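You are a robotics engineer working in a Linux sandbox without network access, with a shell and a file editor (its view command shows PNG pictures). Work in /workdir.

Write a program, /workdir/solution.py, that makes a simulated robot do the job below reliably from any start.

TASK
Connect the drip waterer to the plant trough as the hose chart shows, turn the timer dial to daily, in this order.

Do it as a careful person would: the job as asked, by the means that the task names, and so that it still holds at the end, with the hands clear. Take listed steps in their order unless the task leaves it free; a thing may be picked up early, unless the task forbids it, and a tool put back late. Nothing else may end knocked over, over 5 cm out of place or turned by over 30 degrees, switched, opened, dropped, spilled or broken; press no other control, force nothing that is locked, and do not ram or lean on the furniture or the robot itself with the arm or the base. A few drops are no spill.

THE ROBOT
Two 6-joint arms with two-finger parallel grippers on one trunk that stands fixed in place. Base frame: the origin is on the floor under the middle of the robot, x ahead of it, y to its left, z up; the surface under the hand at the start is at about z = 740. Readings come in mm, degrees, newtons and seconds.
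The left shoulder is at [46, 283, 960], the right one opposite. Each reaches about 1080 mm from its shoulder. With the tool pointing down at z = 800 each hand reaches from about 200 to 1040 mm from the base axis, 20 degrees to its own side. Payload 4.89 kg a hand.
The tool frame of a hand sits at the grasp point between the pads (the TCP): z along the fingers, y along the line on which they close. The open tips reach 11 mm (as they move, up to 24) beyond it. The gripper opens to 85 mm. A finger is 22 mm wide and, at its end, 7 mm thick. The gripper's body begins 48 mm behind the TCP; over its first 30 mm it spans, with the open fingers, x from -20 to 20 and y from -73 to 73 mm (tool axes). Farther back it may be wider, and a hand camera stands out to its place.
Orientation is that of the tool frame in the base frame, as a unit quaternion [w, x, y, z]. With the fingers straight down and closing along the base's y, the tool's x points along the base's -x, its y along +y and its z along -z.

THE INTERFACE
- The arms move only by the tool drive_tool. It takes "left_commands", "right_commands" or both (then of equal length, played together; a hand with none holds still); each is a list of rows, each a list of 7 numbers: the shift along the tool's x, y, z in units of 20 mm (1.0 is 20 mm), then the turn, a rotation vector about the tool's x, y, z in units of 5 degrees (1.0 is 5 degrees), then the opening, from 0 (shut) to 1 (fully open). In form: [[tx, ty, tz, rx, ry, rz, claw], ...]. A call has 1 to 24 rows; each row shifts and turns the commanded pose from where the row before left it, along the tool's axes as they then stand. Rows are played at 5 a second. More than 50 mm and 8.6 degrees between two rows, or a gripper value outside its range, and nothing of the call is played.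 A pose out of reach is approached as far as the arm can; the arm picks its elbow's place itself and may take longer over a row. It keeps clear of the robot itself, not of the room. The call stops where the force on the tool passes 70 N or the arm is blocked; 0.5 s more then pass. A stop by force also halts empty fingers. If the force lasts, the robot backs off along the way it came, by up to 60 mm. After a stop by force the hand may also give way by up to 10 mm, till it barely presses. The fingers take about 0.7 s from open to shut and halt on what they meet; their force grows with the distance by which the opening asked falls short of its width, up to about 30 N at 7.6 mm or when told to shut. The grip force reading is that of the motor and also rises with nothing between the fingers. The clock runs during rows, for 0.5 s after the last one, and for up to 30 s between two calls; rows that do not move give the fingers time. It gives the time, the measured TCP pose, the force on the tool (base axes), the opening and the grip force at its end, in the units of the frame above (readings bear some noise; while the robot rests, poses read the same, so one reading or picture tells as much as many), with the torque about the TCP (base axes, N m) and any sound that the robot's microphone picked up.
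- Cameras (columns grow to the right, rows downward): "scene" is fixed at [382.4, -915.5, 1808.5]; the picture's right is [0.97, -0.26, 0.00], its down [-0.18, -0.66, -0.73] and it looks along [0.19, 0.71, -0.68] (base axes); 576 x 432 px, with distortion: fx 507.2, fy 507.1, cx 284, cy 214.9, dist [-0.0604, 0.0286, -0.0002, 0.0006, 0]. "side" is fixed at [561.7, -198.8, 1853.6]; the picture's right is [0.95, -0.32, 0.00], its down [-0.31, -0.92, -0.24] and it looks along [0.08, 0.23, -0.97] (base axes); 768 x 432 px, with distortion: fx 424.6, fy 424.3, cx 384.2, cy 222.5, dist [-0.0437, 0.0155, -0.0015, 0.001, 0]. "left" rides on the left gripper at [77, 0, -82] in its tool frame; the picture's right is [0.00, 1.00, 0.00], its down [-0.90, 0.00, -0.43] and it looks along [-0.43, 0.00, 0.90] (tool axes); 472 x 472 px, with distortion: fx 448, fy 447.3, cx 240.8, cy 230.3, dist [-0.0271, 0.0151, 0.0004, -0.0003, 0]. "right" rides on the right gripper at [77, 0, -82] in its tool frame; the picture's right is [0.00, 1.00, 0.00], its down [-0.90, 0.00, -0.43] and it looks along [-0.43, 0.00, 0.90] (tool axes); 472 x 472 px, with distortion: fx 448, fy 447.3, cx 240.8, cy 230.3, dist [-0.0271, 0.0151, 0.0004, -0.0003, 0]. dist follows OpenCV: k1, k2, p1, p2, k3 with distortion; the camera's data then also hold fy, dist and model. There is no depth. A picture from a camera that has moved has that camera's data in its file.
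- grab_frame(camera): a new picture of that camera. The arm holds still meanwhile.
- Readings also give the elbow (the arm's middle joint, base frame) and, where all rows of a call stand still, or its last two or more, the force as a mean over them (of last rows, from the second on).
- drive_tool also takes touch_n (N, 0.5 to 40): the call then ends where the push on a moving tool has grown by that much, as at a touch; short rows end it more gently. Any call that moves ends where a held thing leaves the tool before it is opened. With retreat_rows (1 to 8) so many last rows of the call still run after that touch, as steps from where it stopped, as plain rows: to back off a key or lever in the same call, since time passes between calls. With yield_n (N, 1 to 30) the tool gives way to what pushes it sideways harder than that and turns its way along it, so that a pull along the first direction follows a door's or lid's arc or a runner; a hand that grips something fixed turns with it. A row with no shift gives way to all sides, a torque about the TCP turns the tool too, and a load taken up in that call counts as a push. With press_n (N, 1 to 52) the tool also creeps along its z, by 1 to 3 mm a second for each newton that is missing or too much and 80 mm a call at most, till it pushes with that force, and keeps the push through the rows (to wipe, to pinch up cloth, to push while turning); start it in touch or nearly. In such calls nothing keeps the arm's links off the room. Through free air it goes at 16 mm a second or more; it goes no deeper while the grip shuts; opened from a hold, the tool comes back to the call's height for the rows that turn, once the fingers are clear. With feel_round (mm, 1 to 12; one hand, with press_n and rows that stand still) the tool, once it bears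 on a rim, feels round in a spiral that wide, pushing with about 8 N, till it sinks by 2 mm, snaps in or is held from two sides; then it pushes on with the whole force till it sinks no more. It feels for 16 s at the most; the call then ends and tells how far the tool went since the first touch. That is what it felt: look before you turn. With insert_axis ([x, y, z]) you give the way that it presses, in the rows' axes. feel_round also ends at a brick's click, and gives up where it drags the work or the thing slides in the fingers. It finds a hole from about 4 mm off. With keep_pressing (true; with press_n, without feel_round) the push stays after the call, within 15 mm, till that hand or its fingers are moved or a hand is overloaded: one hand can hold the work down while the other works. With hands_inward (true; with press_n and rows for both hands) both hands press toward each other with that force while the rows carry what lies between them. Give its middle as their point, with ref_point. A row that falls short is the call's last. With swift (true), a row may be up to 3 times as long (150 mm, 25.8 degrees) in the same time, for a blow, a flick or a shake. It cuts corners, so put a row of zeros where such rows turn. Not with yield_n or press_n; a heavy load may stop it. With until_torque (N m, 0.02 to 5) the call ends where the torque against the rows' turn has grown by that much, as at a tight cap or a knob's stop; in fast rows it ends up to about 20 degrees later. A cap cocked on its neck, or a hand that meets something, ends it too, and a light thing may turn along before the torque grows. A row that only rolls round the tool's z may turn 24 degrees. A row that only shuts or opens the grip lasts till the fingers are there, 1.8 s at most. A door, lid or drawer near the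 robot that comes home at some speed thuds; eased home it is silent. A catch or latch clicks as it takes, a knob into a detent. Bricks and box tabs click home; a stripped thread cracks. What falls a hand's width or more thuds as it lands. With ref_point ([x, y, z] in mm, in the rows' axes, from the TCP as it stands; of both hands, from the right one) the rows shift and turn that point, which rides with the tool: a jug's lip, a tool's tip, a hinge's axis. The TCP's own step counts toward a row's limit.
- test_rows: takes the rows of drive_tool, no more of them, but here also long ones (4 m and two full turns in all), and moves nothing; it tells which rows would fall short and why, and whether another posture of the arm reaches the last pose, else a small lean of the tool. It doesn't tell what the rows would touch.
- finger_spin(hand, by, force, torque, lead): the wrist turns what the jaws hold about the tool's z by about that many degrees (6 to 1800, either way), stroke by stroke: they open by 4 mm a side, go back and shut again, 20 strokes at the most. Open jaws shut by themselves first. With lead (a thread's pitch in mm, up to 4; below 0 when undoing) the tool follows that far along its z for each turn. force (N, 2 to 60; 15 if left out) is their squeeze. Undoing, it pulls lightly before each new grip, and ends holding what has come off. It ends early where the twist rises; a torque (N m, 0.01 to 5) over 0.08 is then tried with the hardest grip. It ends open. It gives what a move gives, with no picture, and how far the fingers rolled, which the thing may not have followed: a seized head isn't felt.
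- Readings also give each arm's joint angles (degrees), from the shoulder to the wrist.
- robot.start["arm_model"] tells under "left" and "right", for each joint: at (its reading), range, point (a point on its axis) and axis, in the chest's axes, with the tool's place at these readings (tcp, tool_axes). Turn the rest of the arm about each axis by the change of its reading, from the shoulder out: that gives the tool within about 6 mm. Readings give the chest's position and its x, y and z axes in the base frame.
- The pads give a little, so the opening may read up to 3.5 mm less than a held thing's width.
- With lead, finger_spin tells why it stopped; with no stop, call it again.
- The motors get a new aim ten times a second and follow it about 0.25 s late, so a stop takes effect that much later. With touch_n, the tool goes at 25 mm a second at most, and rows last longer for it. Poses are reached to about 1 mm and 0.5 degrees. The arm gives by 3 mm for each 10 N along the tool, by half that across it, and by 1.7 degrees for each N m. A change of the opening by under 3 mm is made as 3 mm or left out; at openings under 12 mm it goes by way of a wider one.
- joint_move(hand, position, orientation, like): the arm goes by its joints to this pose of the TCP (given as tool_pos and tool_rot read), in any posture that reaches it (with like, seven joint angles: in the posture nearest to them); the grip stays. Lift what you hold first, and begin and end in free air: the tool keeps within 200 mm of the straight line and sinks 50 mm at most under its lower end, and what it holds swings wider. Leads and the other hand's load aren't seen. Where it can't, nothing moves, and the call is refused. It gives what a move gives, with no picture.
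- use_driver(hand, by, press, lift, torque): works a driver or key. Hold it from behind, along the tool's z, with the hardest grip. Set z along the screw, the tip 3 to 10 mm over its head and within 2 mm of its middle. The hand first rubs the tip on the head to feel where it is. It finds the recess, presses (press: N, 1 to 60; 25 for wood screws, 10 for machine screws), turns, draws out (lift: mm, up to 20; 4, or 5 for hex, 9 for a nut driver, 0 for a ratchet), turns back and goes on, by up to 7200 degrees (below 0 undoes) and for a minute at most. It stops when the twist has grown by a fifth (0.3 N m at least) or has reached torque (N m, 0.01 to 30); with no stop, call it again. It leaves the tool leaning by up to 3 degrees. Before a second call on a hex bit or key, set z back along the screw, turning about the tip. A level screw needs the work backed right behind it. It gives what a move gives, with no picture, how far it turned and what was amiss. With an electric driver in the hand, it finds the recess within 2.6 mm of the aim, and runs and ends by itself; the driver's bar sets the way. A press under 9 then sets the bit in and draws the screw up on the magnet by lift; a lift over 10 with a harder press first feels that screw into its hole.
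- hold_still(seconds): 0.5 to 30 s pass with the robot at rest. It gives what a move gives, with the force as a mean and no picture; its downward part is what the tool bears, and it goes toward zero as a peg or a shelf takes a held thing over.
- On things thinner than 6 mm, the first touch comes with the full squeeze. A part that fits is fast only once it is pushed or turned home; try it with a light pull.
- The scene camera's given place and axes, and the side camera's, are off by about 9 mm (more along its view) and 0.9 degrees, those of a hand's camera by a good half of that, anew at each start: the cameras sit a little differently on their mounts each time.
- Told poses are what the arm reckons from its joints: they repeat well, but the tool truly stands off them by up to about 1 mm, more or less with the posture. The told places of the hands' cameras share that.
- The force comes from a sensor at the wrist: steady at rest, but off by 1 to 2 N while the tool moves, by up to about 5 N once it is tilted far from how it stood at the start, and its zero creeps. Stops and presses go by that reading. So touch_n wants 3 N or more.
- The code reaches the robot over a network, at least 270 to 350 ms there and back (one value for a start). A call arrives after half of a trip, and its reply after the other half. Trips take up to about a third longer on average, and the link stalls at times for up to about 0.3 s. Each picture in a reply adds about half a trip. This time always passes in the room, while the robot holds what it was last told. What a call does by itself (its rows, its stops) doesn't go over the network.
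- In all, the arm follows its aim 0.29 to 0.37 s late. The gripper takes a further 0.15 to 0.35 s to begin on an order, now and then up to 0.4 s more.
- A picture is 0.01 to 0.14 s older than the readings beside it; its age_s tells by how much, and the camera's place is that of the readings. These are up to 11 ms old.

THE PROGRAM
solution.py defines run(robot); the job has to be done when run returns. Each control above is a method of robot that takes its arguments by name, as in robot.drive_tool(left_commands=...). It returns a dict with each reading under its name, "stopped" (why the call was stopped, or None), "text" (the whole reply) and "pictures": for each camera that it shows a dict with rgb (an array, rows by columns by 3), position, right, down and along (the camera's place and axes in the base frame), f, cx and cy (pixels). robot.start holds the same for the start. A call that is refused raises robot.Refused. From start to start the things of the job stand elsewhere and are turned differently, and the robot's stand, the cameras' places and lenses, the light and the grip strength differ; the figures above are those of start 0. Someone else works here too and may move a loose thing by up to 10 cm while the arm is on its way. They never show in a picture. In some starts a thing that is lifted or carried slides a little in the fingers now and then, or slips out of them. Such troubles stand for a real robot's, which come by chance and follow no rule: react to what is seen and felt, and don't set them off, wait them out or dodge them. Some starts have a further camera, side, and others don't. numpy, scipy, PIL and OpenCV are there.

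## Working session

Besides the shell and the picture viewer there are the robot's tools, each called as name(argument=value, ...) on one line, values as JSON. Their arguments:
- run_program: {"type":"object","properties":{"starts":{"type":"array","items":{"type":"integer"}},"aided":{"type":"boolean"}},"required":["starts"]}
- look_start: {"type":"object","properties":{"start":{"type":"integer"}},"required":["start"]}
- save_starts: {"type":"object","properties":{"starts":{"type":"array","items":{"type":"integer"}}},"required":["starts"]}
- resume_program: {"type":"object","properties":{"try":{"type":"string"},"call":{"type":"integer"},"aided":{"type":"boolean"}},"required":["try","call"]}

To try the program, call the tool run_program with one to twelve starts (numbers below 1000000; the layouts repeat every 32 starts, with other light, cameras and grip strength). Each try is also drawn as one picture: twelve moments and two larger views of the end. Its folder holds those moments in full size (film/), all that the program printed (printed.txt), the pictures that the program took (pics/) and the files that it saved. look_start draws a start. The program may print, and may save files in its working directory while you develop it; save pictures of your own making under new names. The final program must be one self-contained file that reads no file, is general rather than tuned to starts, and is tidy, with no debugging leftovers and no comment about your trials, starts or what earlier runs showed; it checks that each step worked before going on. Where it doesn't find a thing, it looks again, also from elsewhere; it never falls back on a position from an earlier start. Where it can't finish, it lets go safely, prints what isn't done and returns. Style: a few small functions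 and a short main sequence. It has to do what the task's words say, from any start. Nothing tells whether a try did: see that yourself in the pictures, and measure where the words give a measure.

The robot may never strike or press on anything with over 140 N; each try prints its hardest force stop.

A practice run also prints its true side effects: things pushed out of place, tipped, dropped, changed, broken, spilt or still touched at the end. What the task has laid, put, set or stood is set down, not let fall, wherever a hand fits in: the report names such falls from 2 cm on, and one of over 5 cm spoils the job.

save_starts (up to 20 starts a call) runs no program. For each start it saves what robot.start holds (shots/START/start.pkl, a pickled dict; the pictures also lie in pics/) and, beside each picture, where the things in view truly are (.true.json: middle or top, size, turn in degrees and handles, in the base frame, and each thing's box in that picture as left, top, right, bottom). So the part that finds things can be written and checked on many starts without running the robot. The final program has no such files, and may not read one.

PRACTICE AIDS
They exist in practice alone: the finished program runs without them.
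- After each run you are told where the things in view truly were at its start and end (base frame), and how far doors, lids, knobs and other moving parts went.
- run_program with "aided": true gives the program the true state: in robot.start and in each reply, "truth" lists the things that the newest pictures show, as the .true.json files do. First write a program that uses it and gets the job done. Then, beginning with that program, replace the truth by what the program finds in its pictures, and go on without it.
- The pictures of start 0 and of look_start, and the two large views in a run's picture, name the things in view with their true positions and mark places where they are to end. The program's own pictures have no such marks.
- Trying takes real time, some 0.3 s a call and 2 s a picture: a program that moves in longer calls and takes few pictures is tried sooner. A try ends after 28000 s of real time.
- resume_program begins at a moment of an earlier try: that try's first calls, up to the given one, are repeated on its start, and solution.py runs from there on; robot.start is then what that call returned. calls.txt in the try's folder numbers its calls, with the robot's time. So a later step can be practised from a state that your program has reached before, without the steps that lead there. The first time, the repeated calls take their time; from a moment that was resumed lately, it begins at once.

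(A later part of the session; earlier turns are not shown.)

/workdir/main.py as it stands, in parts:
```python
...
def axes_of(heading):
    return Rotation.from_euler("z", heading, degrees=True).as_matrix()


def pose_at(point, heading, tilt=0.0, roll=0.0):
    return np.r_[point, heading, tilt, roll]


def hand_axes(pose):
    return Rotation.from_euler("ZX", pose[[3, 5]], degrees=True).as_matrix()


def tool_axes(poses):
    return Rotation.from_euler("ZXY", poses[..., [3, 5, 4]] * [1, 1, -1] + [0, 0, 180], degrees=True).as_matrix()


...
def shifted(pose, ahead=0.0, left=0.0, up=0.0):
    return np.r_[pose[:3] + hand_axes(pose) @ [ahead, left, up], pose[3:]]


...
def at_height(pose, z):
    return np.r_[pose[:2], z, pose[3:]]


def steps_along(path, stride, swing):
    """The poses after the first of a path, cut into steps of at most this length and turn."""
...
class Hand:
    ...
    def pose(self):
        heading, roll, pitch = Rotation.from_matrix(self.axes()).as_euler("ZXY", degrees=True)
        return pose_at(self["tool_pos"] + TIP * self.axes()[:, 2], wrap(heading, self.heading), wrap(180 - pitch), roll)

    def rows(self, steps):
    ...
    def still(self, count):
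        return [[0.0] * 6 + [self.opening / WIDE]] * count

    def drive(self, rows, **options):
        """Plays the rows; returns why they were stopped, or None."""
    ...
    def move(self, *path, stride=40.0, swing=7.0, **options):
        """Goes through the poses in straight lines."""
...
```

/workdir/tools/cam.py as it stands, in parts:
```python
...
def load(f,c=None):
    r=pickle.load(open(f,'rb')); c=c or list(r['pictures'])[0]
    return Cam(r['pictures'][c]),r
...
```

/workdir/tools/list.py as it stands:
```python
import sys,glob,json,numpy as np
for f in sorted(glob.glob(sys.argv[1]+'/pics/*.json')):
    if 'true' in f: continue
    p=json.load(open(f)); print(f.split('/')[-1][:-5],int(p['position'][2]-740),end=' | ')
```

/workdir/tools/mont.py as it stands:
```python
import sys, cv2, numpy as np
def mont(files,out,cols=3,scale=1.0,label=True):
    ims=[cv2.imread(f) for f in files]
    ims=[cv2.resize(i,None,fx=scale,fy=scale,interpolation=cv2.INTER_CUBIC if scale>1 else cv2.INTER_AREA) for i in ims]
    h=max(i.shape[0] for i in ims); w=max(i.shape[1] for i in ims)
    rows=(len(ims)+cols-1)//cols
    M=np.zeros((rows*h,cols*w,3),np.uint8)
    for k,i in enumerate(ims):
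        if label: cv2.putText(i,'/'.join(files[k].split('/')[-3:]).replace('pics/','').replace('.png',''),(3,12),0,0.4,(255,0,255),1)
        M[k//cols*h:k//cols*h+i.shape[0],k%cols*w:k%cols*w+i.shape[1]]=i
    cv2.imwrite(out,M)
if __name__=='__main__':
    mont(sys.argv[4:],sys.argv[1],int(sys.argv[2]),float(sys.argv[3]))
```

View /workdir/runs/015_start29/film.png

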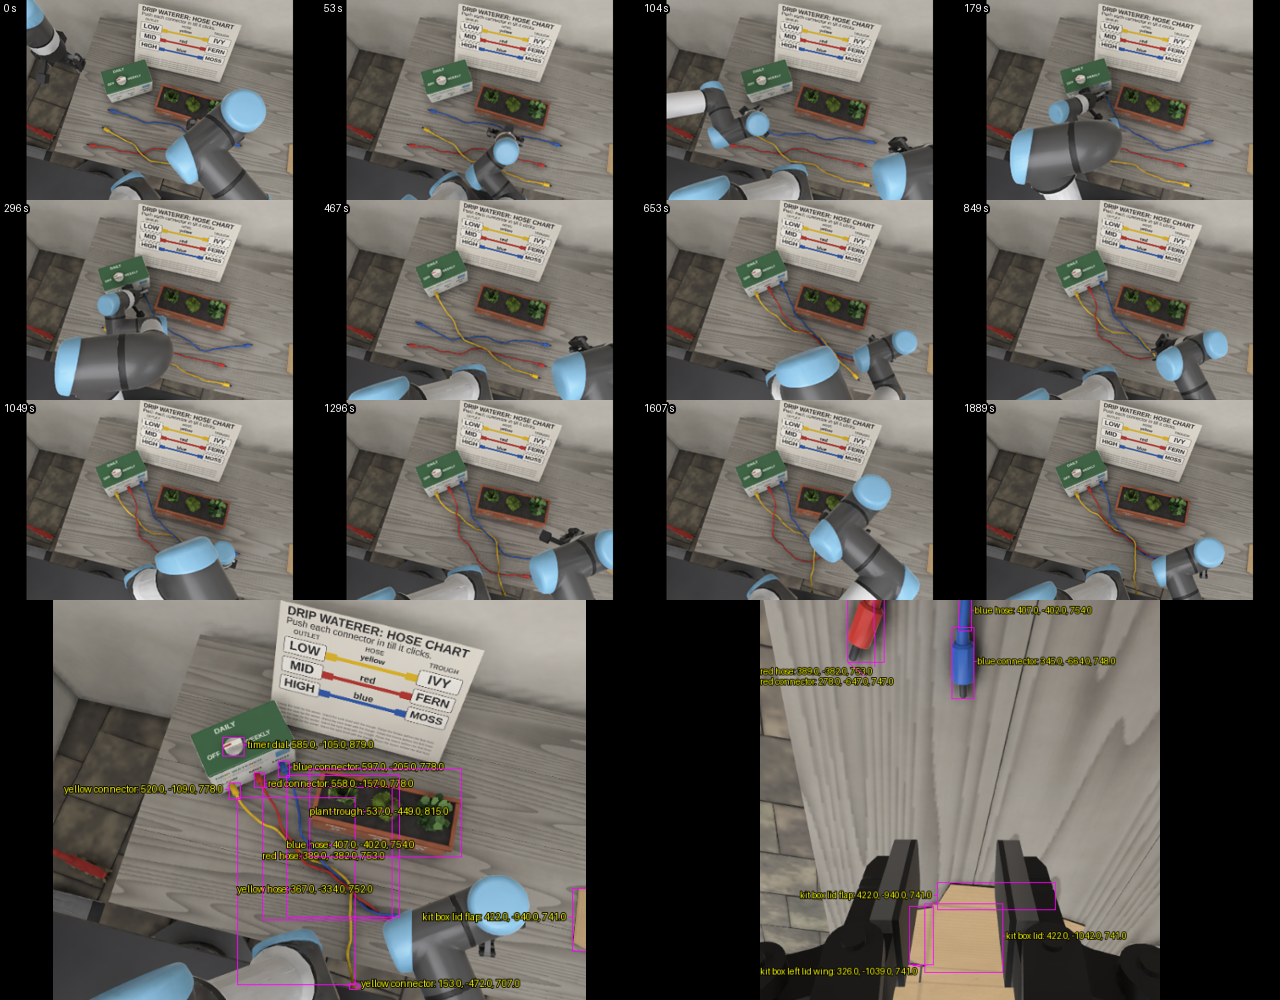

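```bash
cd /workdir && grep -h -B4 'PUSH.*tilt \[.* -\?[1-4][0-9]\.' runs/015_start{8,26,12}/printed.txt | cut -c1-150; echo ....; grep -e '^   held [ybr]' -e '^   hole' -e PUSH -e 'locate waterer' runs/015_start29/printed.txt | sed -n 20,75p | cut -c1-150; python3 tools/list.py runs/015_start29 | cut -c1-900
```

```text
   held blue expected [1.4 0.  4.1 0. ] seat [ 2.1  0.5  4.  -3. ] 0.78 0.34 0.82
   hole HIGH 0.98 0.15 [-0.4 -0.8]
   held blue expected [1.8 0.  4.1 0. ] seat [ 2.2  0.4  4.  -0.1] 0.79 0.36 0.88
   hole HIGH 0.97 0.16 [ 0.  -0.4]
   PUSH blue waterer 0 19 tilt [ 17.7 -41.8] went 17.9 snap [17.9 -1.7 -0.6] [-10.6  -9.4   0. ]
--
   held yellow expected [2.7 0.  3.1 0. ] seat [ 4.  -0.4  3.1  0.2] 0.9 0.35 0.93
   hole LOW 0.99 0.22 [-0.8 -0.4]
   held yellow expected [4.  0.  3.1 0. ] seat [ 3.3 -0.6  3.1  0.2] 0.89 0.34 0.93
   hole LOW 0.98 0.26 [0. 0.]
   PUSH yellow waterer 0 19 tilt [14.9 -0.3] went 15.5 snap [15.5  1.3  0. ] [-11.9  -5.8   2.3]
--
   held red expected [2.1 0.  3.7 0. ] seat [ 2.9 -0.5  3.7  0.4] 0.8 0.31 0.87
   hole MID 0.98 0.3 [-1.2 -0.4]
   held red expected [3.  0.  3.7 0. ] seat [ 3.1 -0.5  3.5 -0.2] 0.76 0.3 0.87
   hole MID 0.97 0.31 [0. 0.]
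   PUSH red waterer 0 19 tilt [14.6  0.4] went 15.6 snap [15.6 -0.2 -0.2] [-13.4  -7.7   3.6]
--
   held red expected [2.  0.  3.3 0. ] seat [ 1.  -0.6  3.2  0.3] 0.9 0.29 0.91
   hole FERN 0.99 0.13 [-0.4 -0.4]
   held red expected [1.  0.  3.2 0. ] seat [ 1.1 -0.6  3.1  0.2] 0.95 0.32 0.88
   hole FERN 0.98 0.16 [0.4 0. ]
   PUSH red trough 0 19 tilt [14.2 -0.2] went 15.4 snap [15.4  0.1  0.4] [-14.6   1.    2.5]
--
   held blue expected [1.8 0.  3.8 0. ] seat [ 1.1 -0.4  3.4 -0.4] 0.87 0.27 0.79
   hole MOSS 0.98 0.24 [-0.4  0. ]
   held blue expected [1.1 0.  3.4 0. ] seat [ 1.3 -0.6  3.3  0.2] 0.93 0.31 0.72
   hole MOSS 0.98 0.25 [0. 0.]
   PUSH blue trough 0 19 tilt [15.2  0.1] went 16.8 snap [16.8  0.7 -0.2] [-14.3   0.2   2.2]
--
   held yellow expected [1.7 0.  3.7 0. ] seat [ 1.  -1.   3.8  0.7] 1.1 0.31 0.95
   hole IVY 0.99 0.22 [0. 0.]
   held yellow expected [1.1 0.  3.8 0. ] seat [ 0.4 -1.   3.7  0.2] 1.17 0.36 0.93
   hole IVY 0.98 0.27 [0.4 0. ]
   PUSH yellow trough 0 19 tilt [14.3  0.4] went 14.9 snap [14.9 -0.1 -0.3] [-15.4  -1.2   2.8]
--
   held yellow expected [2.5 0.  3.5 0. ] seat [3.9 1.5 3.6 0. ] 0.94 0.34 0.94
   hole LOW 0.99 0.24 [0.8 0.8]
   held yellow expected [3.9 0.  3.6 0. ] seat [ 3.7  1.3  3.5 -0.1] 0.94 0.34 0.93
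   hole LOW 0.99 0.26 [0. 0.]
   PUSH yellow waterer 0 19 tilt [14.9  0. ] went 15.3 snap [15.3 -0.8  0.2] [-17.1  -2.    2.6]
--
   held red expected [1.3 0.  3.9 0. ] seat [2.1 0.7 3.9 0.3] 0.84 0.35 0.89
   hole MID 0.99 0.25 [ 0.  -0.4]
   held red expected [2.1 0.  3.9 0. ] seat [2.  0.7 3.9 0.3] 0.82 0.34 0.87
   hole MID 0.98 0.25 [0.4 0. ]
   PUSH red waterer 0 19 tilt [14.5 -0.1] went 16.1 snap [16.1 -0.5  0.8] [-14.5   0.6   5. ]
--
   held blue expected [1.4 0.  3.3 0. ] seat [ 3.1  1.4  3.2 -0.2] 0.72 0.31 0.9
   hole HIGH 0.98 0.22 [0.8 0.8]
   held blue expected [3.1 0.  3.2 0. ] seat [3.2 1.1 3.1 0.4] 0.78 0.33 0.93
   hole HIGH 0.98 0.28 [ 0.  -0.4]
   PUSH blue waterer 0 19 tilt [14.8 -0.1] went 15.4 snap [15.4  0.   0.1] [-16.5  -3.3   2.7]
--
   held red expected [2.1 0.  3.6 0. ] seat [ 3.5  1.1  4.7 -0.9] 0.78 0.31 0.89
   hole FERN 0.99 0.25 [-1.2  0. ]
   held red expected [3.4 0.  4.8 0. ] seat [ 3.   1.3  4.7 -0.1] 0.82 0.3 0.88
   hole FERN 0.98 0.27 [0.4 0.4]
   PUSH red trough 0 19 tilt [16.  19.8] went 12.6 snap [12.6  0.   1.1] [-2.9  0.4  3.4]
--
   held blue expected [2.  0.  3.6 0. ] seat [4.8 2.  3.8 0.1] 0.81 0.29 0.81
   hole MOSS 0.99 0.21 [-0.8  0.4]
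   held blue expected [4.8 0.  3.8 0. ] seat [ 4.5  1.7  3.7 -0.4] 0.83 0.29 0.76
   hole MOSS 0.98 0.21 [ 0.  -0.4]
   PUSH blue trough 0 19 tilt [15.2 -0. ] went 14.7 snap [14.7  0.5  0. ] [-15.9   3.    2.2]
--
   held yellow expected [2.3 0.  3.5 0. ] seat [ 5.9  1.8  3.5 -0.2] 0.97 0.32 0.96
   hole IVY 0.99 0.25 [-0.8  0.8]
   held yellow expected [5.8 0.  3.5 0. ] seat [5.6 1.8 3.5 0.2] 1.07 0.35 0.95
   hole IVY 0.98 0.29 [0. 0.]
   PUSH yellow trough 0 19 tilt [15.   0.2] went 14.7 snap [14.7  0.1  0.2] [-2.6 -0.5  1.5]
--
   held red expected [2.2 0.  3.7 0. ] seat [ 2.5  0.6  4.3 -0.1] 0.77 0.28 0.87
   hole MID 0.99 0.24 [-0.8  0. ]
   held red expected [2.5 0.  4.3 0. ] seat [2.6 0.7 4.3 0.1] 0.72 0.27 0.89
   hole MID 0.98 0.25 [0. 0.]
   PUSH red waterer 0 19 tilt [14.9 -0.1] went 14.5 snap [14.5  0.2  0.1] [-15.5   0.9   2.2]
--
   held yellow expected [1.6 0.  3.7 0. ] seat [0.7 2.1 4.2 0.5] 0.81 0.28 0.9
   hole LOW 0.99 0.24 [ 1.2 -0.8]
   held yellow expected [0.7 0.  4.2 0. ] seat [ 0.1  1.9  4.6 -0.5] 0.8 0.29 0.89
   hole LOW 0.98 0.25 [0.  0.4]
   PUSH yellow waterer 0 19 tilt [15.2 -0.5] went 14.4 snap [14.4  0.5  0.1] [-1.4  1.2 -1.2]
--
   held blue expected [2.2 0.  3.9 0. ] seat [ 1.8  0.7  3.8 -0.2] 0.69 0.25 0.92
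   hole HIGH 0.99 0.18 [-0.8  0. ]
   held blue expected [1.8 0.  3.8 0. ] seat [3.3 0.2 3.9 0.7] 0.7 0.27 0.94
   hole HIGH 0.98 0.22 [0.4 0.4]
   PUSH blue waterer 0 19 tilt [14.6 -0. ] went 15.5 snap [15.5  0.2 -0.2] [-12.4   3.5   0.5]
--
   held blue expected [2.  0.  2.9 0. ] seat [ 2.   1.9  2.9 -0.3] 0.75 0.27 0.7
   hole MOSS 0.98 0.21 [-1.2  0.4]
   held blue expected [2.  0.  2.9 0. ] seat [ 0.3  2.1  3.9 -0.8] 0.71 0.27 0.64
   hole MOSS 0.99 0.28 [0.4 0. ]
   PUSH blue trough 0 19 tilt [16.2  0.4] went 13.0 snap [13.   0.1 -0. ] [-1.4 -0.5 -0.5]
--
   held red expected [1.9 0.  3.5 0. ] seat [2.7 1.8 3.5 8.3] 0.59 0.27 0.86
   hole FERN 0.99 0.22 [-1.2  0.4]
   held red expected [3.1 0.  3.  0. ] seat [ 4.7  2.   3.2 -7.6] 0.66 0.25 0.9
   hole FERN 0.98 0.28 [ 0.4 -0.4]
   PUSH red trough 0 19 tilt [14.5  0.5] went 15.0 snap [15.   0.2 -0.2] [-15.4  -1.    2.6]
--
   held yellow expected [2.2 0.  3.8 0. ] seat [ 2.4  2.3  4.4 -0.8] 0.87 0.3 0.91
   hole IVY 0.98 0.18 [-1.2  0.4]
   held yellow expected [2.4 0.  4.4 0. ] seat [ 2.4  1.9  4.3 -0.3] 0.92 0.31 0.93
   hole IVY 0.98 0.21 [0. 0.]
   PUSH yellow trough 0 19 tilt [16.1  0.2] went 14.7 snap [14.7  0.2 -0.5] [-1.3  0.2 -2.1]
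....
   hole IVY 0.65 0.54 [-2.8  0. ]
   hole FERN 1.0 0.0 [10.  19.2]
   hole MOSS 0.99 0.24 [-1.2  0. ]
   locate waterer [ 533.9 -173.5   31.1   -2.3] moved [-0.1  1.3  0.1] 1.0 517
   locate waterer [ 534.1 -173.7   31.1   -2.2] moved [ 0.1 -0.2  0.1] 1.0 513
   held blue expected [2.1 0.  3.1 0. ] seat [3.8 1.5 3.1 1.5] 0.78 0.31 0.89
   hole HIGH 0.98 0.16 [ 0.4 -0.4]
   held blue expected [3.9 0.  3.  0. ] seat [3.5 1.7 2.9 0. ] 0.78 0.29 0.9
   hole HIGH 0.97 0.19 [0. 0.]
   PUSH blue waterer 0 19 tilt [ 13.8 -42.2] went 11.6 None [11.6  0.2 -1.1] [ 0.6 -1.   0.2]
   held blue expected [3.5 0.  2.9 0. ] seat [ 3.7  1.6  2.8 -2.5] 0.79 0.29 0.89
   hole HIGH 0.97 0.23 [1.6 1.6]
   PUSH blue waterer 0 21 tilt [ 14.5 -42.1] went 14.1 None [14.1 -0.6 -0.2] [-1.4 -1.1  3.5]
   held blue expected [3.6 0.  3.  0. ] seat [ 3.9  1.7  2.8 -0.6] 0.79 0.28 0.91
   hole HIGH 0.97 0.22 [2.8 1.2]
   PUSH blue waterer 2 22 tilt [ 16.3 -42.3] went 17.7 None [17.7 -0.3 -0.6] [ -9.1 -11.7  -0.5]
   held blue expected [3.8 0.  3.  2. ] seat [3.8 1.6 3.  1.4] 0.72 0.29 0.91
   hole HIGH 0.96 0.2 [2.4 2. ]
   PUSH blue waterer -2 22 tilt [ 12.5 -41.8] went 7.7 None [ 7.7  0.2 -0.2] [ 0.7 -2.2  0.6]
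   held blue expected [ 3.9  0.   2.7 -2. ] seat [ 3.6  1.7  2.7 -4.2] 0.74 0.27 0.88
   hole HIGH 0.96 0.32 [2.4 0.8]
   PUSH blue waterer 0 24 tilt [ 16.1 -42.1] went 14.4 None [14.4  1.2 -0.5] [1.7 2.  0.2]
   locate waterer [ 545.2 -160.7   31.9   -2.2] moved [2.3 2.4 0.8] 1.0 499
   held blue expected [2.5 0.  3.  0. ] seat [2.8 1.5 3.  0.5] 0.76 0.27 0.9
   hole HIGH 0.98 0.32 [ 0.4 -0.4]
   held blue expected [2.8 0.  3.  0. ] seat [ 3.2  1.1  2.9 -0.2] 0.75 0.28 0.91
   hole HIGH 0.97 0.35 [0. 0.]
   PUSH blue waterer 0 19 tilt [ 14.4 -29.8] went 11.3 None [11.3 -0.6 -0.2] [-0.2 -5.6 -1.3]
   held blue expected [3.2 0.  2.9 0. ] seat [ 3.   1.4  2.7 -1.5] 0.76 0.26 0.9
   hole HIGH 0.97 0.34 [1.2 1.6]
   PUSH blue waterer 0 21 tilt [ 15. -30.] went 13.4 None [13.4  0.1 -1.6] [ 0.1 -2.9 -4.3]
   held blue expected [2.9 0.  2.8 0. ] seat [ 3.   1.7  2.9 -1.3] 0.74 0.25 0.89
   hole HIGH 0.97 0.33 [1.6 2. ]
   PUSH blue waterer 2 22 tilt [ 17.3 -30.3] went 17.8 None [17.8  0.  -0.3] [ -8.4 -11.    2.1]
   held blue expected [2.9 0.  3.  2. ] seat [3.  1.4 3.  0.2] 0.72 0.28 0.89
   hole HIGH 0.96 0.26 [1.2 3.2]
   PUSH blue waterer -2 22 tilt [ 14.6 -30.1] went 18.4 None [18.4 -0.3  0.6] [ -3.8 -13.7   4.5]
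   held blue expected [ 3.1  0.   2.9 -2. ] seat [ 1.8  1.8  3.  -5.5] 0.73 0.26 0.85
   hole HIGH 0.95 0.28 [2.4 3.6]
   PUSH blue waterer 0 24 tilt [ 19.9 -30.1] went 18.2 None [18.2 -0.3 -0.7] [ -7.6 -11.4   0.2]
   locate waterer [ 566.1 -147.9   38.7   -1.7] moved [1.9 0.4 6.8] 1.0 490
   held yellow expected [2.4 0.  3.1 0. ] seat [1.5 1.2 3.4 0.8] 0.98 0.32 0.93
   hole LOW 0.99 0.22 [-0.4  0. ]
   held yellow expected [1.6 0.  3.4 0. ] seat [1.7 1.3 3.2 0. ] 0.97 0.31 0.91
   hole LOW 0.98 0.29 [ 0.4 -0.4]
   PUSH yellow waterer 0 19 tilt [14.1  0.2] went 15.2 snap [15.2  0.2  0.1] [ 1.5  2.3 -1.8]
   locate waterer [ 566.4 -147.1   38.4   -1.9] moved [ 0.3  0.9 -0.3] 1.0 506
   locate waterer [ 566.5 -147.    38.4   -2.1] moved [ 0.1  0.1 -0. ] 1.0 474
   held blue expected [1.8 0.  3.2 0. ] seat [2.1 1.6 3.1 2.7] 0.76 0.26 0.9
   hole HIGH 0.98 0.27 [-0.8 -0.4]
   held blue expected [2.2 0.  3.  0. ] seat [2.5 1.5 2.9 0.1] 0.81 0.27 0.89
   hole HIGH 0.98 0.33 [ 0.  -0.4]
   PUSH blue waterer 0 19 tilt [ 12.  -19.9] went 17.3 snap [17.3 -0.6 -0.3] [-7.9 -7.2  0.7]
   locate waterer [ 567.3 -147.1   38.8   -1.6] moved [1.4 0.9 0.5] 1.0 481
   held red expected [2.1 0.  3.2 0. ] seat [ 2.   0.1  3.  -0.7] 0.79 0.33 0.86
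   hole MID 0.99 0.26 [-2.  -0.8]
000_left 493 | 000_right 505 | 000_scene 1140 | 000_side 1594 | 005_right 458 | 008_right 457 | 014_left 357 | 017_left 268 | 021_left 268 | 026_right 357 | 030_right 266 | 034_right 266 | 039_right 152 | 044_left 458 | 050_right 456 | 058_left 128 | 073_left 459 | 078_right 457 | 084_right 143 | 093_right 97 | 095_right 98 | 100_right 102 | 105_right 97 | 110_right 95 | 114_right 102 | 129_left 461 | 134_right 455 | 139_right 143 | 148_right 108 | 150_right 107 | 154_right 108 | 159_right 109 | 164_right 104 | 168_right 107 | 181_right 458 | 185_left 458 | 191_right 144 | 199_right 131 | 201_right 116 | 208_right 459 | 213_left 458 | 218_left 166 | 232_right 456 | 236_left 455 | 242_right 144 | 250_right 114 | 253_right 115 | 260_right 459 | 264_left 458 | 269_left 460 | 274_left 145 | 283_left 134 | 285_left 115 | 294_right 459 | 297_right 457 | 300_right 458 | 309_right 164 | 321_righ
```

```bash
cd /workdir && sed -n 62,84p runs/015_start29/calls.txt | tr '\n' ';'; echo; python3 tools/mont.py view/a.png 3 1.3 runs/015_start29/pics/{093,095,100,150,253,201}_right.png; cat tools/exp1.py | head -60
```

```text
62 135.6 s drive_tool;63 141.5 s drive_tool;64 141.9 s grab_frame;65 143.6 s drive_tool;66 146.3 s drive_tool;67 147.4 s drive_tool;68 149.3 s drive_tool;69 159.6 s drive_tool;70 161.6 s drive_tool;71 161.9 s grab_frame;72 163.8 s drive_tool;73 164.1 s grab_frame;74 166.1 s drive_tool;75 170.1 s drive_tool;76 172.4 s drive_tool;77 172.8 s grab_frame;78 174.8 s drive_tool;79 179.2 s drive_tool;80 181.5 s drive_tool;81 181.8 s grab_frame;82 183.9 s drive_tool;83 188.4 s drive_tool;84 190.9 s drive_tool;

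def run(robot):
    np.set_printoptions(precision=2, suppress=True, linewidth=200)
    hand = Hand.__new__(Hand); hand.robot, hand.side, hand.reading = robot, 'left', robot.start
    hand.mount, hand.opening, hand.heading = np.zeros(6), 0.0, 50.0
    p0 = hand.pose(); A = axes_of(p0[3]); print(p0, hand['wrist_force'])
    nose = shifted(p0, 26.7, 0, 3.5)[:3]
    off = (nose - p0[:3]) @ tool_axes(p0)
    def pose_for(dp, dyaw, dy, dz):
        p = p0 + [0, 0, 0, dyaw, dp]
        p[:3] = nose + A @ [0, dy, dz] - tool_axes(p) @ off
        return p
    for t in [(2, 0, .3, -.4), (4, 0, .3, -.4), (6, 0, .3, -.4), (8, 0, .3, -.4), (10, 0, .3, -.4), (12, 0, .3, -.4), (4, 0, .3, -.4), (0, 0, .3, -.4)]:
        p = pose_for(*t)
        hand.move(shifted(p, -2), stride=4.0)
        hand.move(p, stride=4.0)
        q = hand.pose()
        st = hand.drive(hand.rows(steps_along([hand.pose(), shifted(p, 23)], 1.0, 7.0)), touch_n=19)
        e = hand.pose()
        print('TRIAL', t, 'start err', (q - p)[:3] @ A, 'end', (e - p)[:3] @ A, (e - p)[3:], 'F', hand['wrist_force'] @ A, 'T', hand['ft_torque'] @ A, hand.reading.get('heard'))
        hand.drive(hand.rows(steps_along([hand.pose(), shifted(p, -6)], 3.0, 7.0)))
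        hand.look()
```

View /workdir/view/a.png

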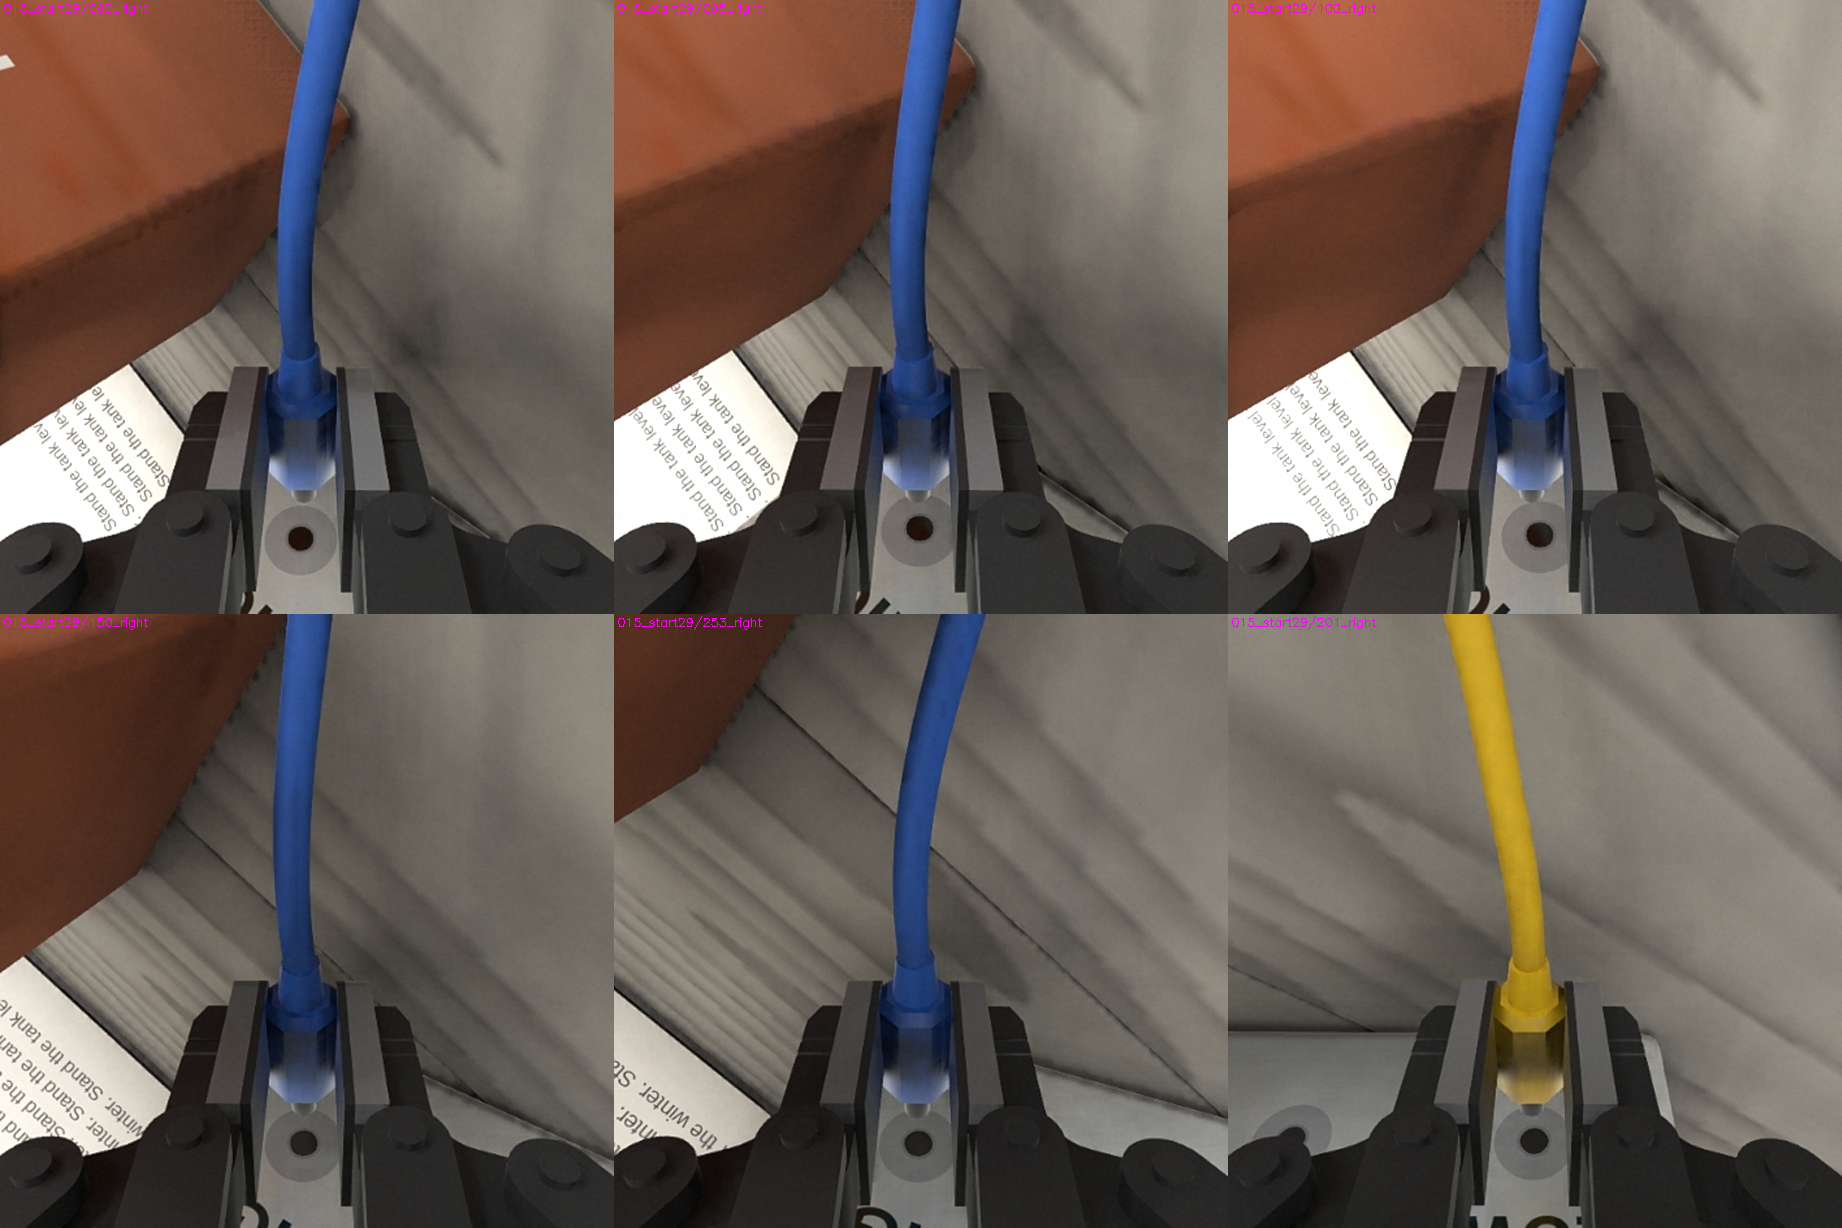

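```bash
cd /workdir && cat > /tmp/body.py <<'EOF'
    hand = hands[1]
    p0 = hand.pose(); A = hand_axes(p0); print(p0)
    def F():
        hand.drive(hand.still(3)); return hand['wrist_force'] @ A
    f0 = F(); t0 = hand['ft_torque'] @ A
    for dy, dz in ((0, 0), (0, 1.5), (0, -1.5), (1.5, 0), (-1.5, 0)):
        p = shifted(p0, 0, dy, dz); hand.move(p, stride=4.0)
        print('TRIAL', dy, dz)
        for d in (4, 6, 8, 10, 11.5):
            hand.drive(hand.rows(steps_along([hand.pose(), shifted(p, d)], 1.2, 7.0)) + hand.still(3))
            e = hand.pose()
            print('  ', d, ((e - p)[:3] @ A).round(1), (e - p)[3:].round(1), 'F', (hand['wrist_force'] @ A - f0).round(1), 'T', hand['ft_torque'] @ A - t0, hand.reading.get('heard'))
        hand.drive(hand.rows(steps_along([hand.pose(), p], 3.0, 7.0)))
    hand.move(p0, stride=4.0)
    for d in (10, 12, 13, 14, 15, 16, 17, 18, 19, 20):
        hand.drive(hand.rows(steps_along([hand.pose(), shifted(p0, d)], 1.2, 7.0)) + hand.still(3))
        e = hand.pose()
        print('  ', d, ((e - p0)[:3] @ A).round(1), (e - p0)[3:].round(1), 'F', (hand['wrist_force'] @ A - f0).round(1), 'T', hand['ft_torque'] @ A - t0, hand.reading.get('heard'))
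EOF
python3 tools/mkresume.py 015_start29 /tmp/body.py
```

```text
(no output)
```

resume_program(try="015_start29", call=74)

```text
start 29: the program ran to its end; ended at 258 s after 48 calls; force stops 1, the hardest at 70 N; side effects: drip tank is still touched; drip blue hose a is still touched; picture: runs/016_start29/film.png
truly, at the start (base frame, mm): yellow hose middle [284.0, -380.0, 745.0]; yellow connector middle [358.0, -102.0, 747.0], turned -17.0 degrees; yellow connector middle [248.0, -665.0, 747.0], turned -126.0 degrees; red hose middle [309.0, -344.0, 744.0]; red connector middle [276.0, -59.0, 747.0], turned -2.0 degrees; red connector middle [324.0, -631.0, 747.0], turned -10.0 degrees; blue hose middle [437.0, -394.0, 744.0]; blue connector middle [447.0, -105.0, 747.0], turned -8.0 degrees; blue connector middle [427.0, -682.0, 747.0], turned -11.0 degrees; timer dial middle [558.0, -133.0, 879.0], turned to 0.0 degrees (shut 0.0, open 180.0); drip waterer middle [581.0, -147.0, 805.0], turned -59.0 degrees; plant trough middle [530.0, -448.0, 815.0], turned -94.0 degrees
truly, at the end (base frame, mm): yellow hose middle [284.0, -380.0, 745.0]; yellow connector middle [358.0, -102.0, 747.0], turned -17.0 degrees; yellow connector middle [248.0, -665.0, 747.0], turned -126.0 degrees; red hose middle [309.0, -344.0, 744.0]; red connector middle [276.0, -59.0, 747.0], turned -2.0 degrees; red connector middle [324.0, -631.0, 747.0], turned -10.0 degrees; blue hose middle [426.0, -462.0, 756.0]; blue connector middle [558.0, -233.0, 779.0], turned 116.0 degrees; blue connector middle [449.0, -731.0, 748.0], turned 27.0 degrees; timer dial middle [566.0, -127.0, 879.0], turned to 0.0 degrees (shut 0.0, open 180.0); drip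 waterer middle [590.0, -141.0, 805.0], turned -58.0 degrees; plant trough middle [530.0, -448.0, 815.0], turned -94.0 degrees; hose chart middle [796.0, -350.0, 873.0], turned -90.0 degrees
truly, parts that move: timer dial turns from 0 (shut) to 180 (open) degrees: 0 at the start, 0 to 0 on the way, 0 at the end
9  0.1 ] None
   11.5 [10.3 -0.6 -0.8] [-0.1  0.1 -0. ] F [-11.1   0.3  -8.6] T [ 0.13 -0.14  0.09] None
TRIAL 0 -1.5
   4 [ 3.7  0.2 -0.4] [-0.2  0.1  0. ] F [0.3 0.6 0. ] T [-0.08  0.04 -0.02] None
   6 [ 5.3 -0.5  0.2] [ 0.5 -0.3  0. ] F [-3.2 -0.1  0.9] T [-0.01  0.11 -0.02] None
   8 [ 5.4 -0.1  0.3] [-0.4 -0.1  0.1] F [-10.9  -1.9   2.1] T [-0.01  0.19 -0.07] None
   10 [12.  -0.2  1.1] [0.2 0.8 0.1] F [-7.6 -0.3  2.1] T [-0.05 -0.31  0.  ] None
   11.5 [11.8 -0.3  1.1] [ 0.3  0.7 -0. ] F [-9.2 -1.7  4. ] T [ 0.1  -0.86  0.02] None
TRIAL 1.5 0
   4 [ 4.7  0.4 -1. ] [ 0.  -0.1  0.3] F [ 0.1 -0.3 -0.5] T [0.04 0.01 0.01] None
   6 [ 5.3 -0.9 -0.4] [ 0.2 -0.3 -0.2] F [ 0.3 -0.3 -1. ] T [0.05 0.   0.  ] None
   8 [7.7 0.1 0.5] [-0.5  0.6  0.1] F [-0.9 -0.5 -1.2] T [-0.03 -0.   -0.04] None
   10 [ 9.2 -1.1  0.3] [-0.4  0.  -0.6] F [-4.7 -6.2  0.1] T [ 0.06 -0.03 -0.16] None
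   11.5 [10.2 -1.2 -0.1] [ 0.3 -0.  -0.2] F [-8.9 -7.   1.1] T [-0.17 -0.1  -0.19] None
TRIAL -1.5 0
   4 [ 3.6  0.2 -0.2] [-0.2  0.2 -0.1] F [ 0.  -0.4 -0.6] T [ 0.06 -0.03 -0.  ] None
   6 [5.8 0.6 0.1] [-0.1 -0.  -0.2] F [-0.  -0.3 -0.8] T [ 0.05 -0.04  0.  ] None
   8 [ 7.9 -0.5  0.4] [ 0.7 -0.5  0.5] F [ 0.2 -0.  -0.8] T [0.04 0.05 0.02] None
   10 [ 9.4  1.  -0. ] [ 0.1 -0.1 -0. ] F [-2.7  3.1 -0. ] T [0.11 0.06 0.12] None
   11.5 [10.9  1.  -0.4] [ 0.3  0.3 -0. ] F [-5.1  6.  -1.6] T [-0.12 -0.23  0.26] None
   10 [ 9.2 -0.2 -0.2] [ 0.3 -0.1  0.1] F [-2.5 -2.3 -1. ] T [ 0.   -0.04 -0.06] None
   12 [10.8 -0.2 -0.2] [-0.1  0.5 -0. ] F [-9.2 -5.2 -3. ] T [ 0.2  -0.34 -0.07] None
   13 [12.4  0.5  0.1] [0.2 0.7 0. ] F [-14.4   0.9   1.2] T [-0.78 -0.9   0.03] None
   14 [15.1  1.2  1.6] [0.1 0.7 0.6] F [-9.7  4.  -0.2] T [-0.49 -0.93  0.04] None
   15 [15.   0.3  1.2] [ 0.1  0.6 -0.3] F [-14.9   1.6   5.2] T [-0.79 -1.53 -0.14] None
       249.8 right [ 553.1 -239.1  775.6   31.1   13.1  -42.7] [ 0.4 -1.2  1.5] ['stopped in row 3 (right hand): the force on the tool passed its limit at 70 N (the readings are from after the stop); the commanded pose is now the 
   16 [15.8 -0.1 -1.5] [-0.1 -0.7 -0.5] F [-0.7 -0.4  0.2] T [ 0.03  0.02 -0.01] None
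   17 [16.3  0.1  1.8] [0.1 0.7 0.4] F [ 0.1 -0.1 -0.7] T [ 0.01  0.   -0.01] None
   18 [17.8 -0.1  1.4] [-0.3  0.7 -0.2] F [-0.9 -0.7  2.2] T [-0.01 -0.04 -0.04] None
   19 [18.  -0.3  1.4] [ 0.3  0.1 -0.1] F [-5.7 -0.3  4.7] T [ 0.04 -0.16  0.  ] None
   20 [19.3 -0.1  0.9] [ 0.4  0.6 -0. ] F [-12.8  -2.8   8.1] T [ 0.08 -0.71  0.04] None
```

```bash
cd /workdir && cat > /tmp/body.py <<'EOF'
    import re
    hand = hands[1]
    print(hand.pose(), hand['joint angles'])
    for z in (743, 791, 925):
      for az in (40, 15, 0, -20, -45):
        line = f'z {z} az {az}:'
        for head, tilt, roll in ((0, 0, 0), (0, 9, 0), (0, 15, 0), (0, 25, 0), (-45, 15, 0), (-90, 15, 0), (-125, 15, 0), (90, 15, 0), (0, 15, 20)):
            radii = np.arange(480, 179, -15)
            path = np.array([pose_at([*(hand.base + r * axes_of(az)[:2, 0]), z], head, tilt, roll) for r in radii])
            first = at_height(path[0], 1000)
            reply = robot.test_rows(right_commands=hand.rows(np.array([(hand.pose() + first) / 2, first, *path])))
            m = re.search(r'fall short: row (\d+)', reply['text'])
            if not m: line += ' none'; continue
            k = max(int(m[1]) - 4, 0); p = path[k]
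            wrist = p[:3] - 266 * tool_axes(p)[:, 2]
            line += f" {radii[k]}/{np.hypot(*(wrist[:2] - hand.base)):.0f}" + ('' if 'body' in reply['text'] else '*')
        print(line)
EOF
python3 tools/mkresume.py 015_start29 /tmp/body.py; sed -n 1,50p runs/015_start29/calls.txt | tr '\n' ';'; python3 -c "
import pickle; d=pickle.load(open('shots/29/start.pkl','rb')); m=d['arm_model']['right']; print(m['point'],m['axis'],m['range'],m['tcp'],d['chest position'])"
```

```text
1 4.2 s drive_tool;2 4.5 s test_rows;3 8.1 s drive_tool;4 8.4 s grab_frame;5 8.9 s test_rows;6 11.9 s drive_tool;7 12.2 s grab_frame;8 15.9 s drive_tool;9 16.5 s test_rows;10 21.8 s drive_tool;11 22.1 s grab_frame;12 22.6 s test_rows;13 24.8 s drive_tool;14 25.2 s grab_frame;15 25.7 s test_rows;16 28.6 s drive_tool;17 28.9 s grab_frame;18 34.3 s drive_tool;19 34.6 s test_rows;20 38.5 s drive_tool;21 38.8 s grab_frame;22 39.4 s test_rows;23 41.6 s drive_tool;24 41.9 s grab_frame;25 42.4 s test_rows;26 45.3 s drive_tool;27 45.6 s grab_frame;28 46.1 s test_rows;29 48.2 s drive_tool;30 53.4 s drive_tool;31 53.7 s grab_frame;32 57.2 s drive_tool;33 57.6 s test_rows;34 61.7 s drive_tool;35 62.0 s grab_frame;36 67.5 s drive_tool;37 67.8 s test_rows;38 72.9 s drive_tool;39 73.2 s grab_frame;40 79.3 s drive_tool;41 79.7 s test_rows;42 85.8 s drive_tool;43 91.4 s drive_tool;44 91.7 s grab_frame;45 93.5 s drive_tool;46 96.6 s drive_tool;47 97.7 s drive_tool;48 99.6 s drive_tool;49 104.2 s drive_tool;50 108.7 s drive_tool;[[60.0, -420.0, 0.0], [142.4, -309.3, 0.0], [142.4, -309.3, 0.0], [-95.3, -295.7, 375.6], [213.9, -525.8, 447.1], [289.7, -424.0, 447.1], [370.3, -483.9, 347.5]] [[0.0, 0.0, 1.0], [0.5973, 0.8021, 0.0], [0.0, 0.0, 0.0], [0.5973, 0.8021, 0.0], [-0.5973, -0.8021, 0.0], [-0.802, 0.5973, -0.0041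], [0.0035, -0.0022, -1.0]] [[-170.0, 170.0], [-95.0, 112.0], [0.0, 0.0], [2.0, 164.0], [-66.0, 273.0], [-170.0, 170.0], [-175.0, 175.0]] [370.8, -484.2, 205.5] [0.0, -0.0, 960.2]
```

resume_program(try="015_start29", call=74)

```text
start 29: the program ran to its end; ended at 211 s after 136 calls; force stops 0; side effects: drip blue hose a is still touched; picture: runs/017_start29/film.png
truly, at the start (base frame, mm): yellow hose middle [284.0, -380.0, 745.0]; yellow connector middle [358.0, -102.0, 747.0], turned -17.0 degrees; yellow connector middle [248.0, -665.0, 747.0], turned -126.0 degrees; red hose middle [309.0, -344.0, 744.0]; red connector middle [276.0, -59.0, 747.0], turned -2.0 degrees; red connector middle [324.0, -631.0, 747.0], turned -10.0 degrees; blue hose middle [437.0, -394.0, 744.0]; blue connector middle [447.0, -105.0, 747.0], turned -8.0 degrees; blue connector middle [427.0, -682.0, 747.0], turned -11.0 degrees; timer dial middle [558.0, -133.0, 879.0], turned to 0.0 degrees (shut 0.0, open 180.0); drip waterer middle [581.0, -147.0, 805.0], turned -59.0 degrees; plant trough middle [530.0, -448.0, 815.0], turned -94.0 degrees
truly, at the end (base frame, mm): yellow hose middle [284.0, -380.0, 745.0]; yellow connector middle [358.0, -102.0, 747.0], turned -17.0 degrees; yellow connector middle [248.0, -665.0, 747.0], turned -126.0 degrees; red hose middle [309.0, -344.0, 744.0]; red connector middle [276.0, -59.0, 747.0], turned -2.0 degrees; red connector middle [324.0, -631.0, 747.0], turned -10.0 degrees; blue hose middle [412.0, -470.0, 754.0]; blue connector middle [542.0, -243.0, 779.0], turned 120.0 degrees; blue connector middle [453.0, -730.0, 748.0], turned 33.0 degrees; timer dial middle [558.0, -133.0, 879.0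], turned to 0.0 degrees (shut 0.0, open 180.0); drip waterer middle [581.0, -147.0, 805.0], turned -59.0 degrees; plant trough middle [530.0, -448.0, 815.0], turned -94.0 degrees; hose chart middle [796.0, -350.0, 873.0], turned -90.0 degrees
truly, parts that move: timer dial turns from 0 (shut) to 180 (open) degrees: 0 at the start, 0 to 0 on the way, 0 at the end
[ 539.11 -246.32  776.63   31.26   13.78  -42.21] [ 23.2  34.9   0.  132.2 191.6 127.8 -21.8]
z 743 az 40: 285/285 315/284 330/281 360/283 285/287 225/274 210/277 315/276 390/282
z 743 az 15: 285/285 330/290 345/279 390/283 315/287 255/281 225/281 285/275 375/294
z 743 az 0: 285/285 330/288 360/291 390/278 330/285 270/279 240/285 270/279 330/276
z 743 az -20: 285/285 315/276 345/281 390/287 345/284 300/284 255/281 240/271 300/286
z 743 az -45: 285/285 300/272 330/285 360/292 360/291 330/285 285/281 225/278 240/277
z 791 az 40: 255/255 300/269 315/266 360/283 270/273 210/260 none 300/261 390/282
z 791 az 15: 255/255 300/260 330/264 390/283 300/272 240/266 195/252 270/261 360/279
z 791 az 0: 255/255 300/258 345/276 390/278 315/271 255/264 210/256 240/250 330/276
z 791 az -20: 255/255 300/261 330/266 375/272 330/269 285/269 240/266 210/242 255/245
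z 791 az -45: 255/255 285/257 315/271 345/277 345/276 315/271 270/267 210/263* 195/236
z 925 az 40: 195/195 210/180 225/178 240/170 none none none 240/203 300/192
z 925 az 15: none 225/185 255/189 285/179 210/185 none none 225/218 285/207
z 925 az 0: 195/195 210/168 240/171 285/173 225/183 none none 210/221 255/206
z 925 az -20: 210/210 240/201 270/207 270/169 240/180 195/183 none none 240/231
z 925 az -45: 195/195 225/198 240/197 270/206 240/171 225/183 210/209 210/263* 210/249
```

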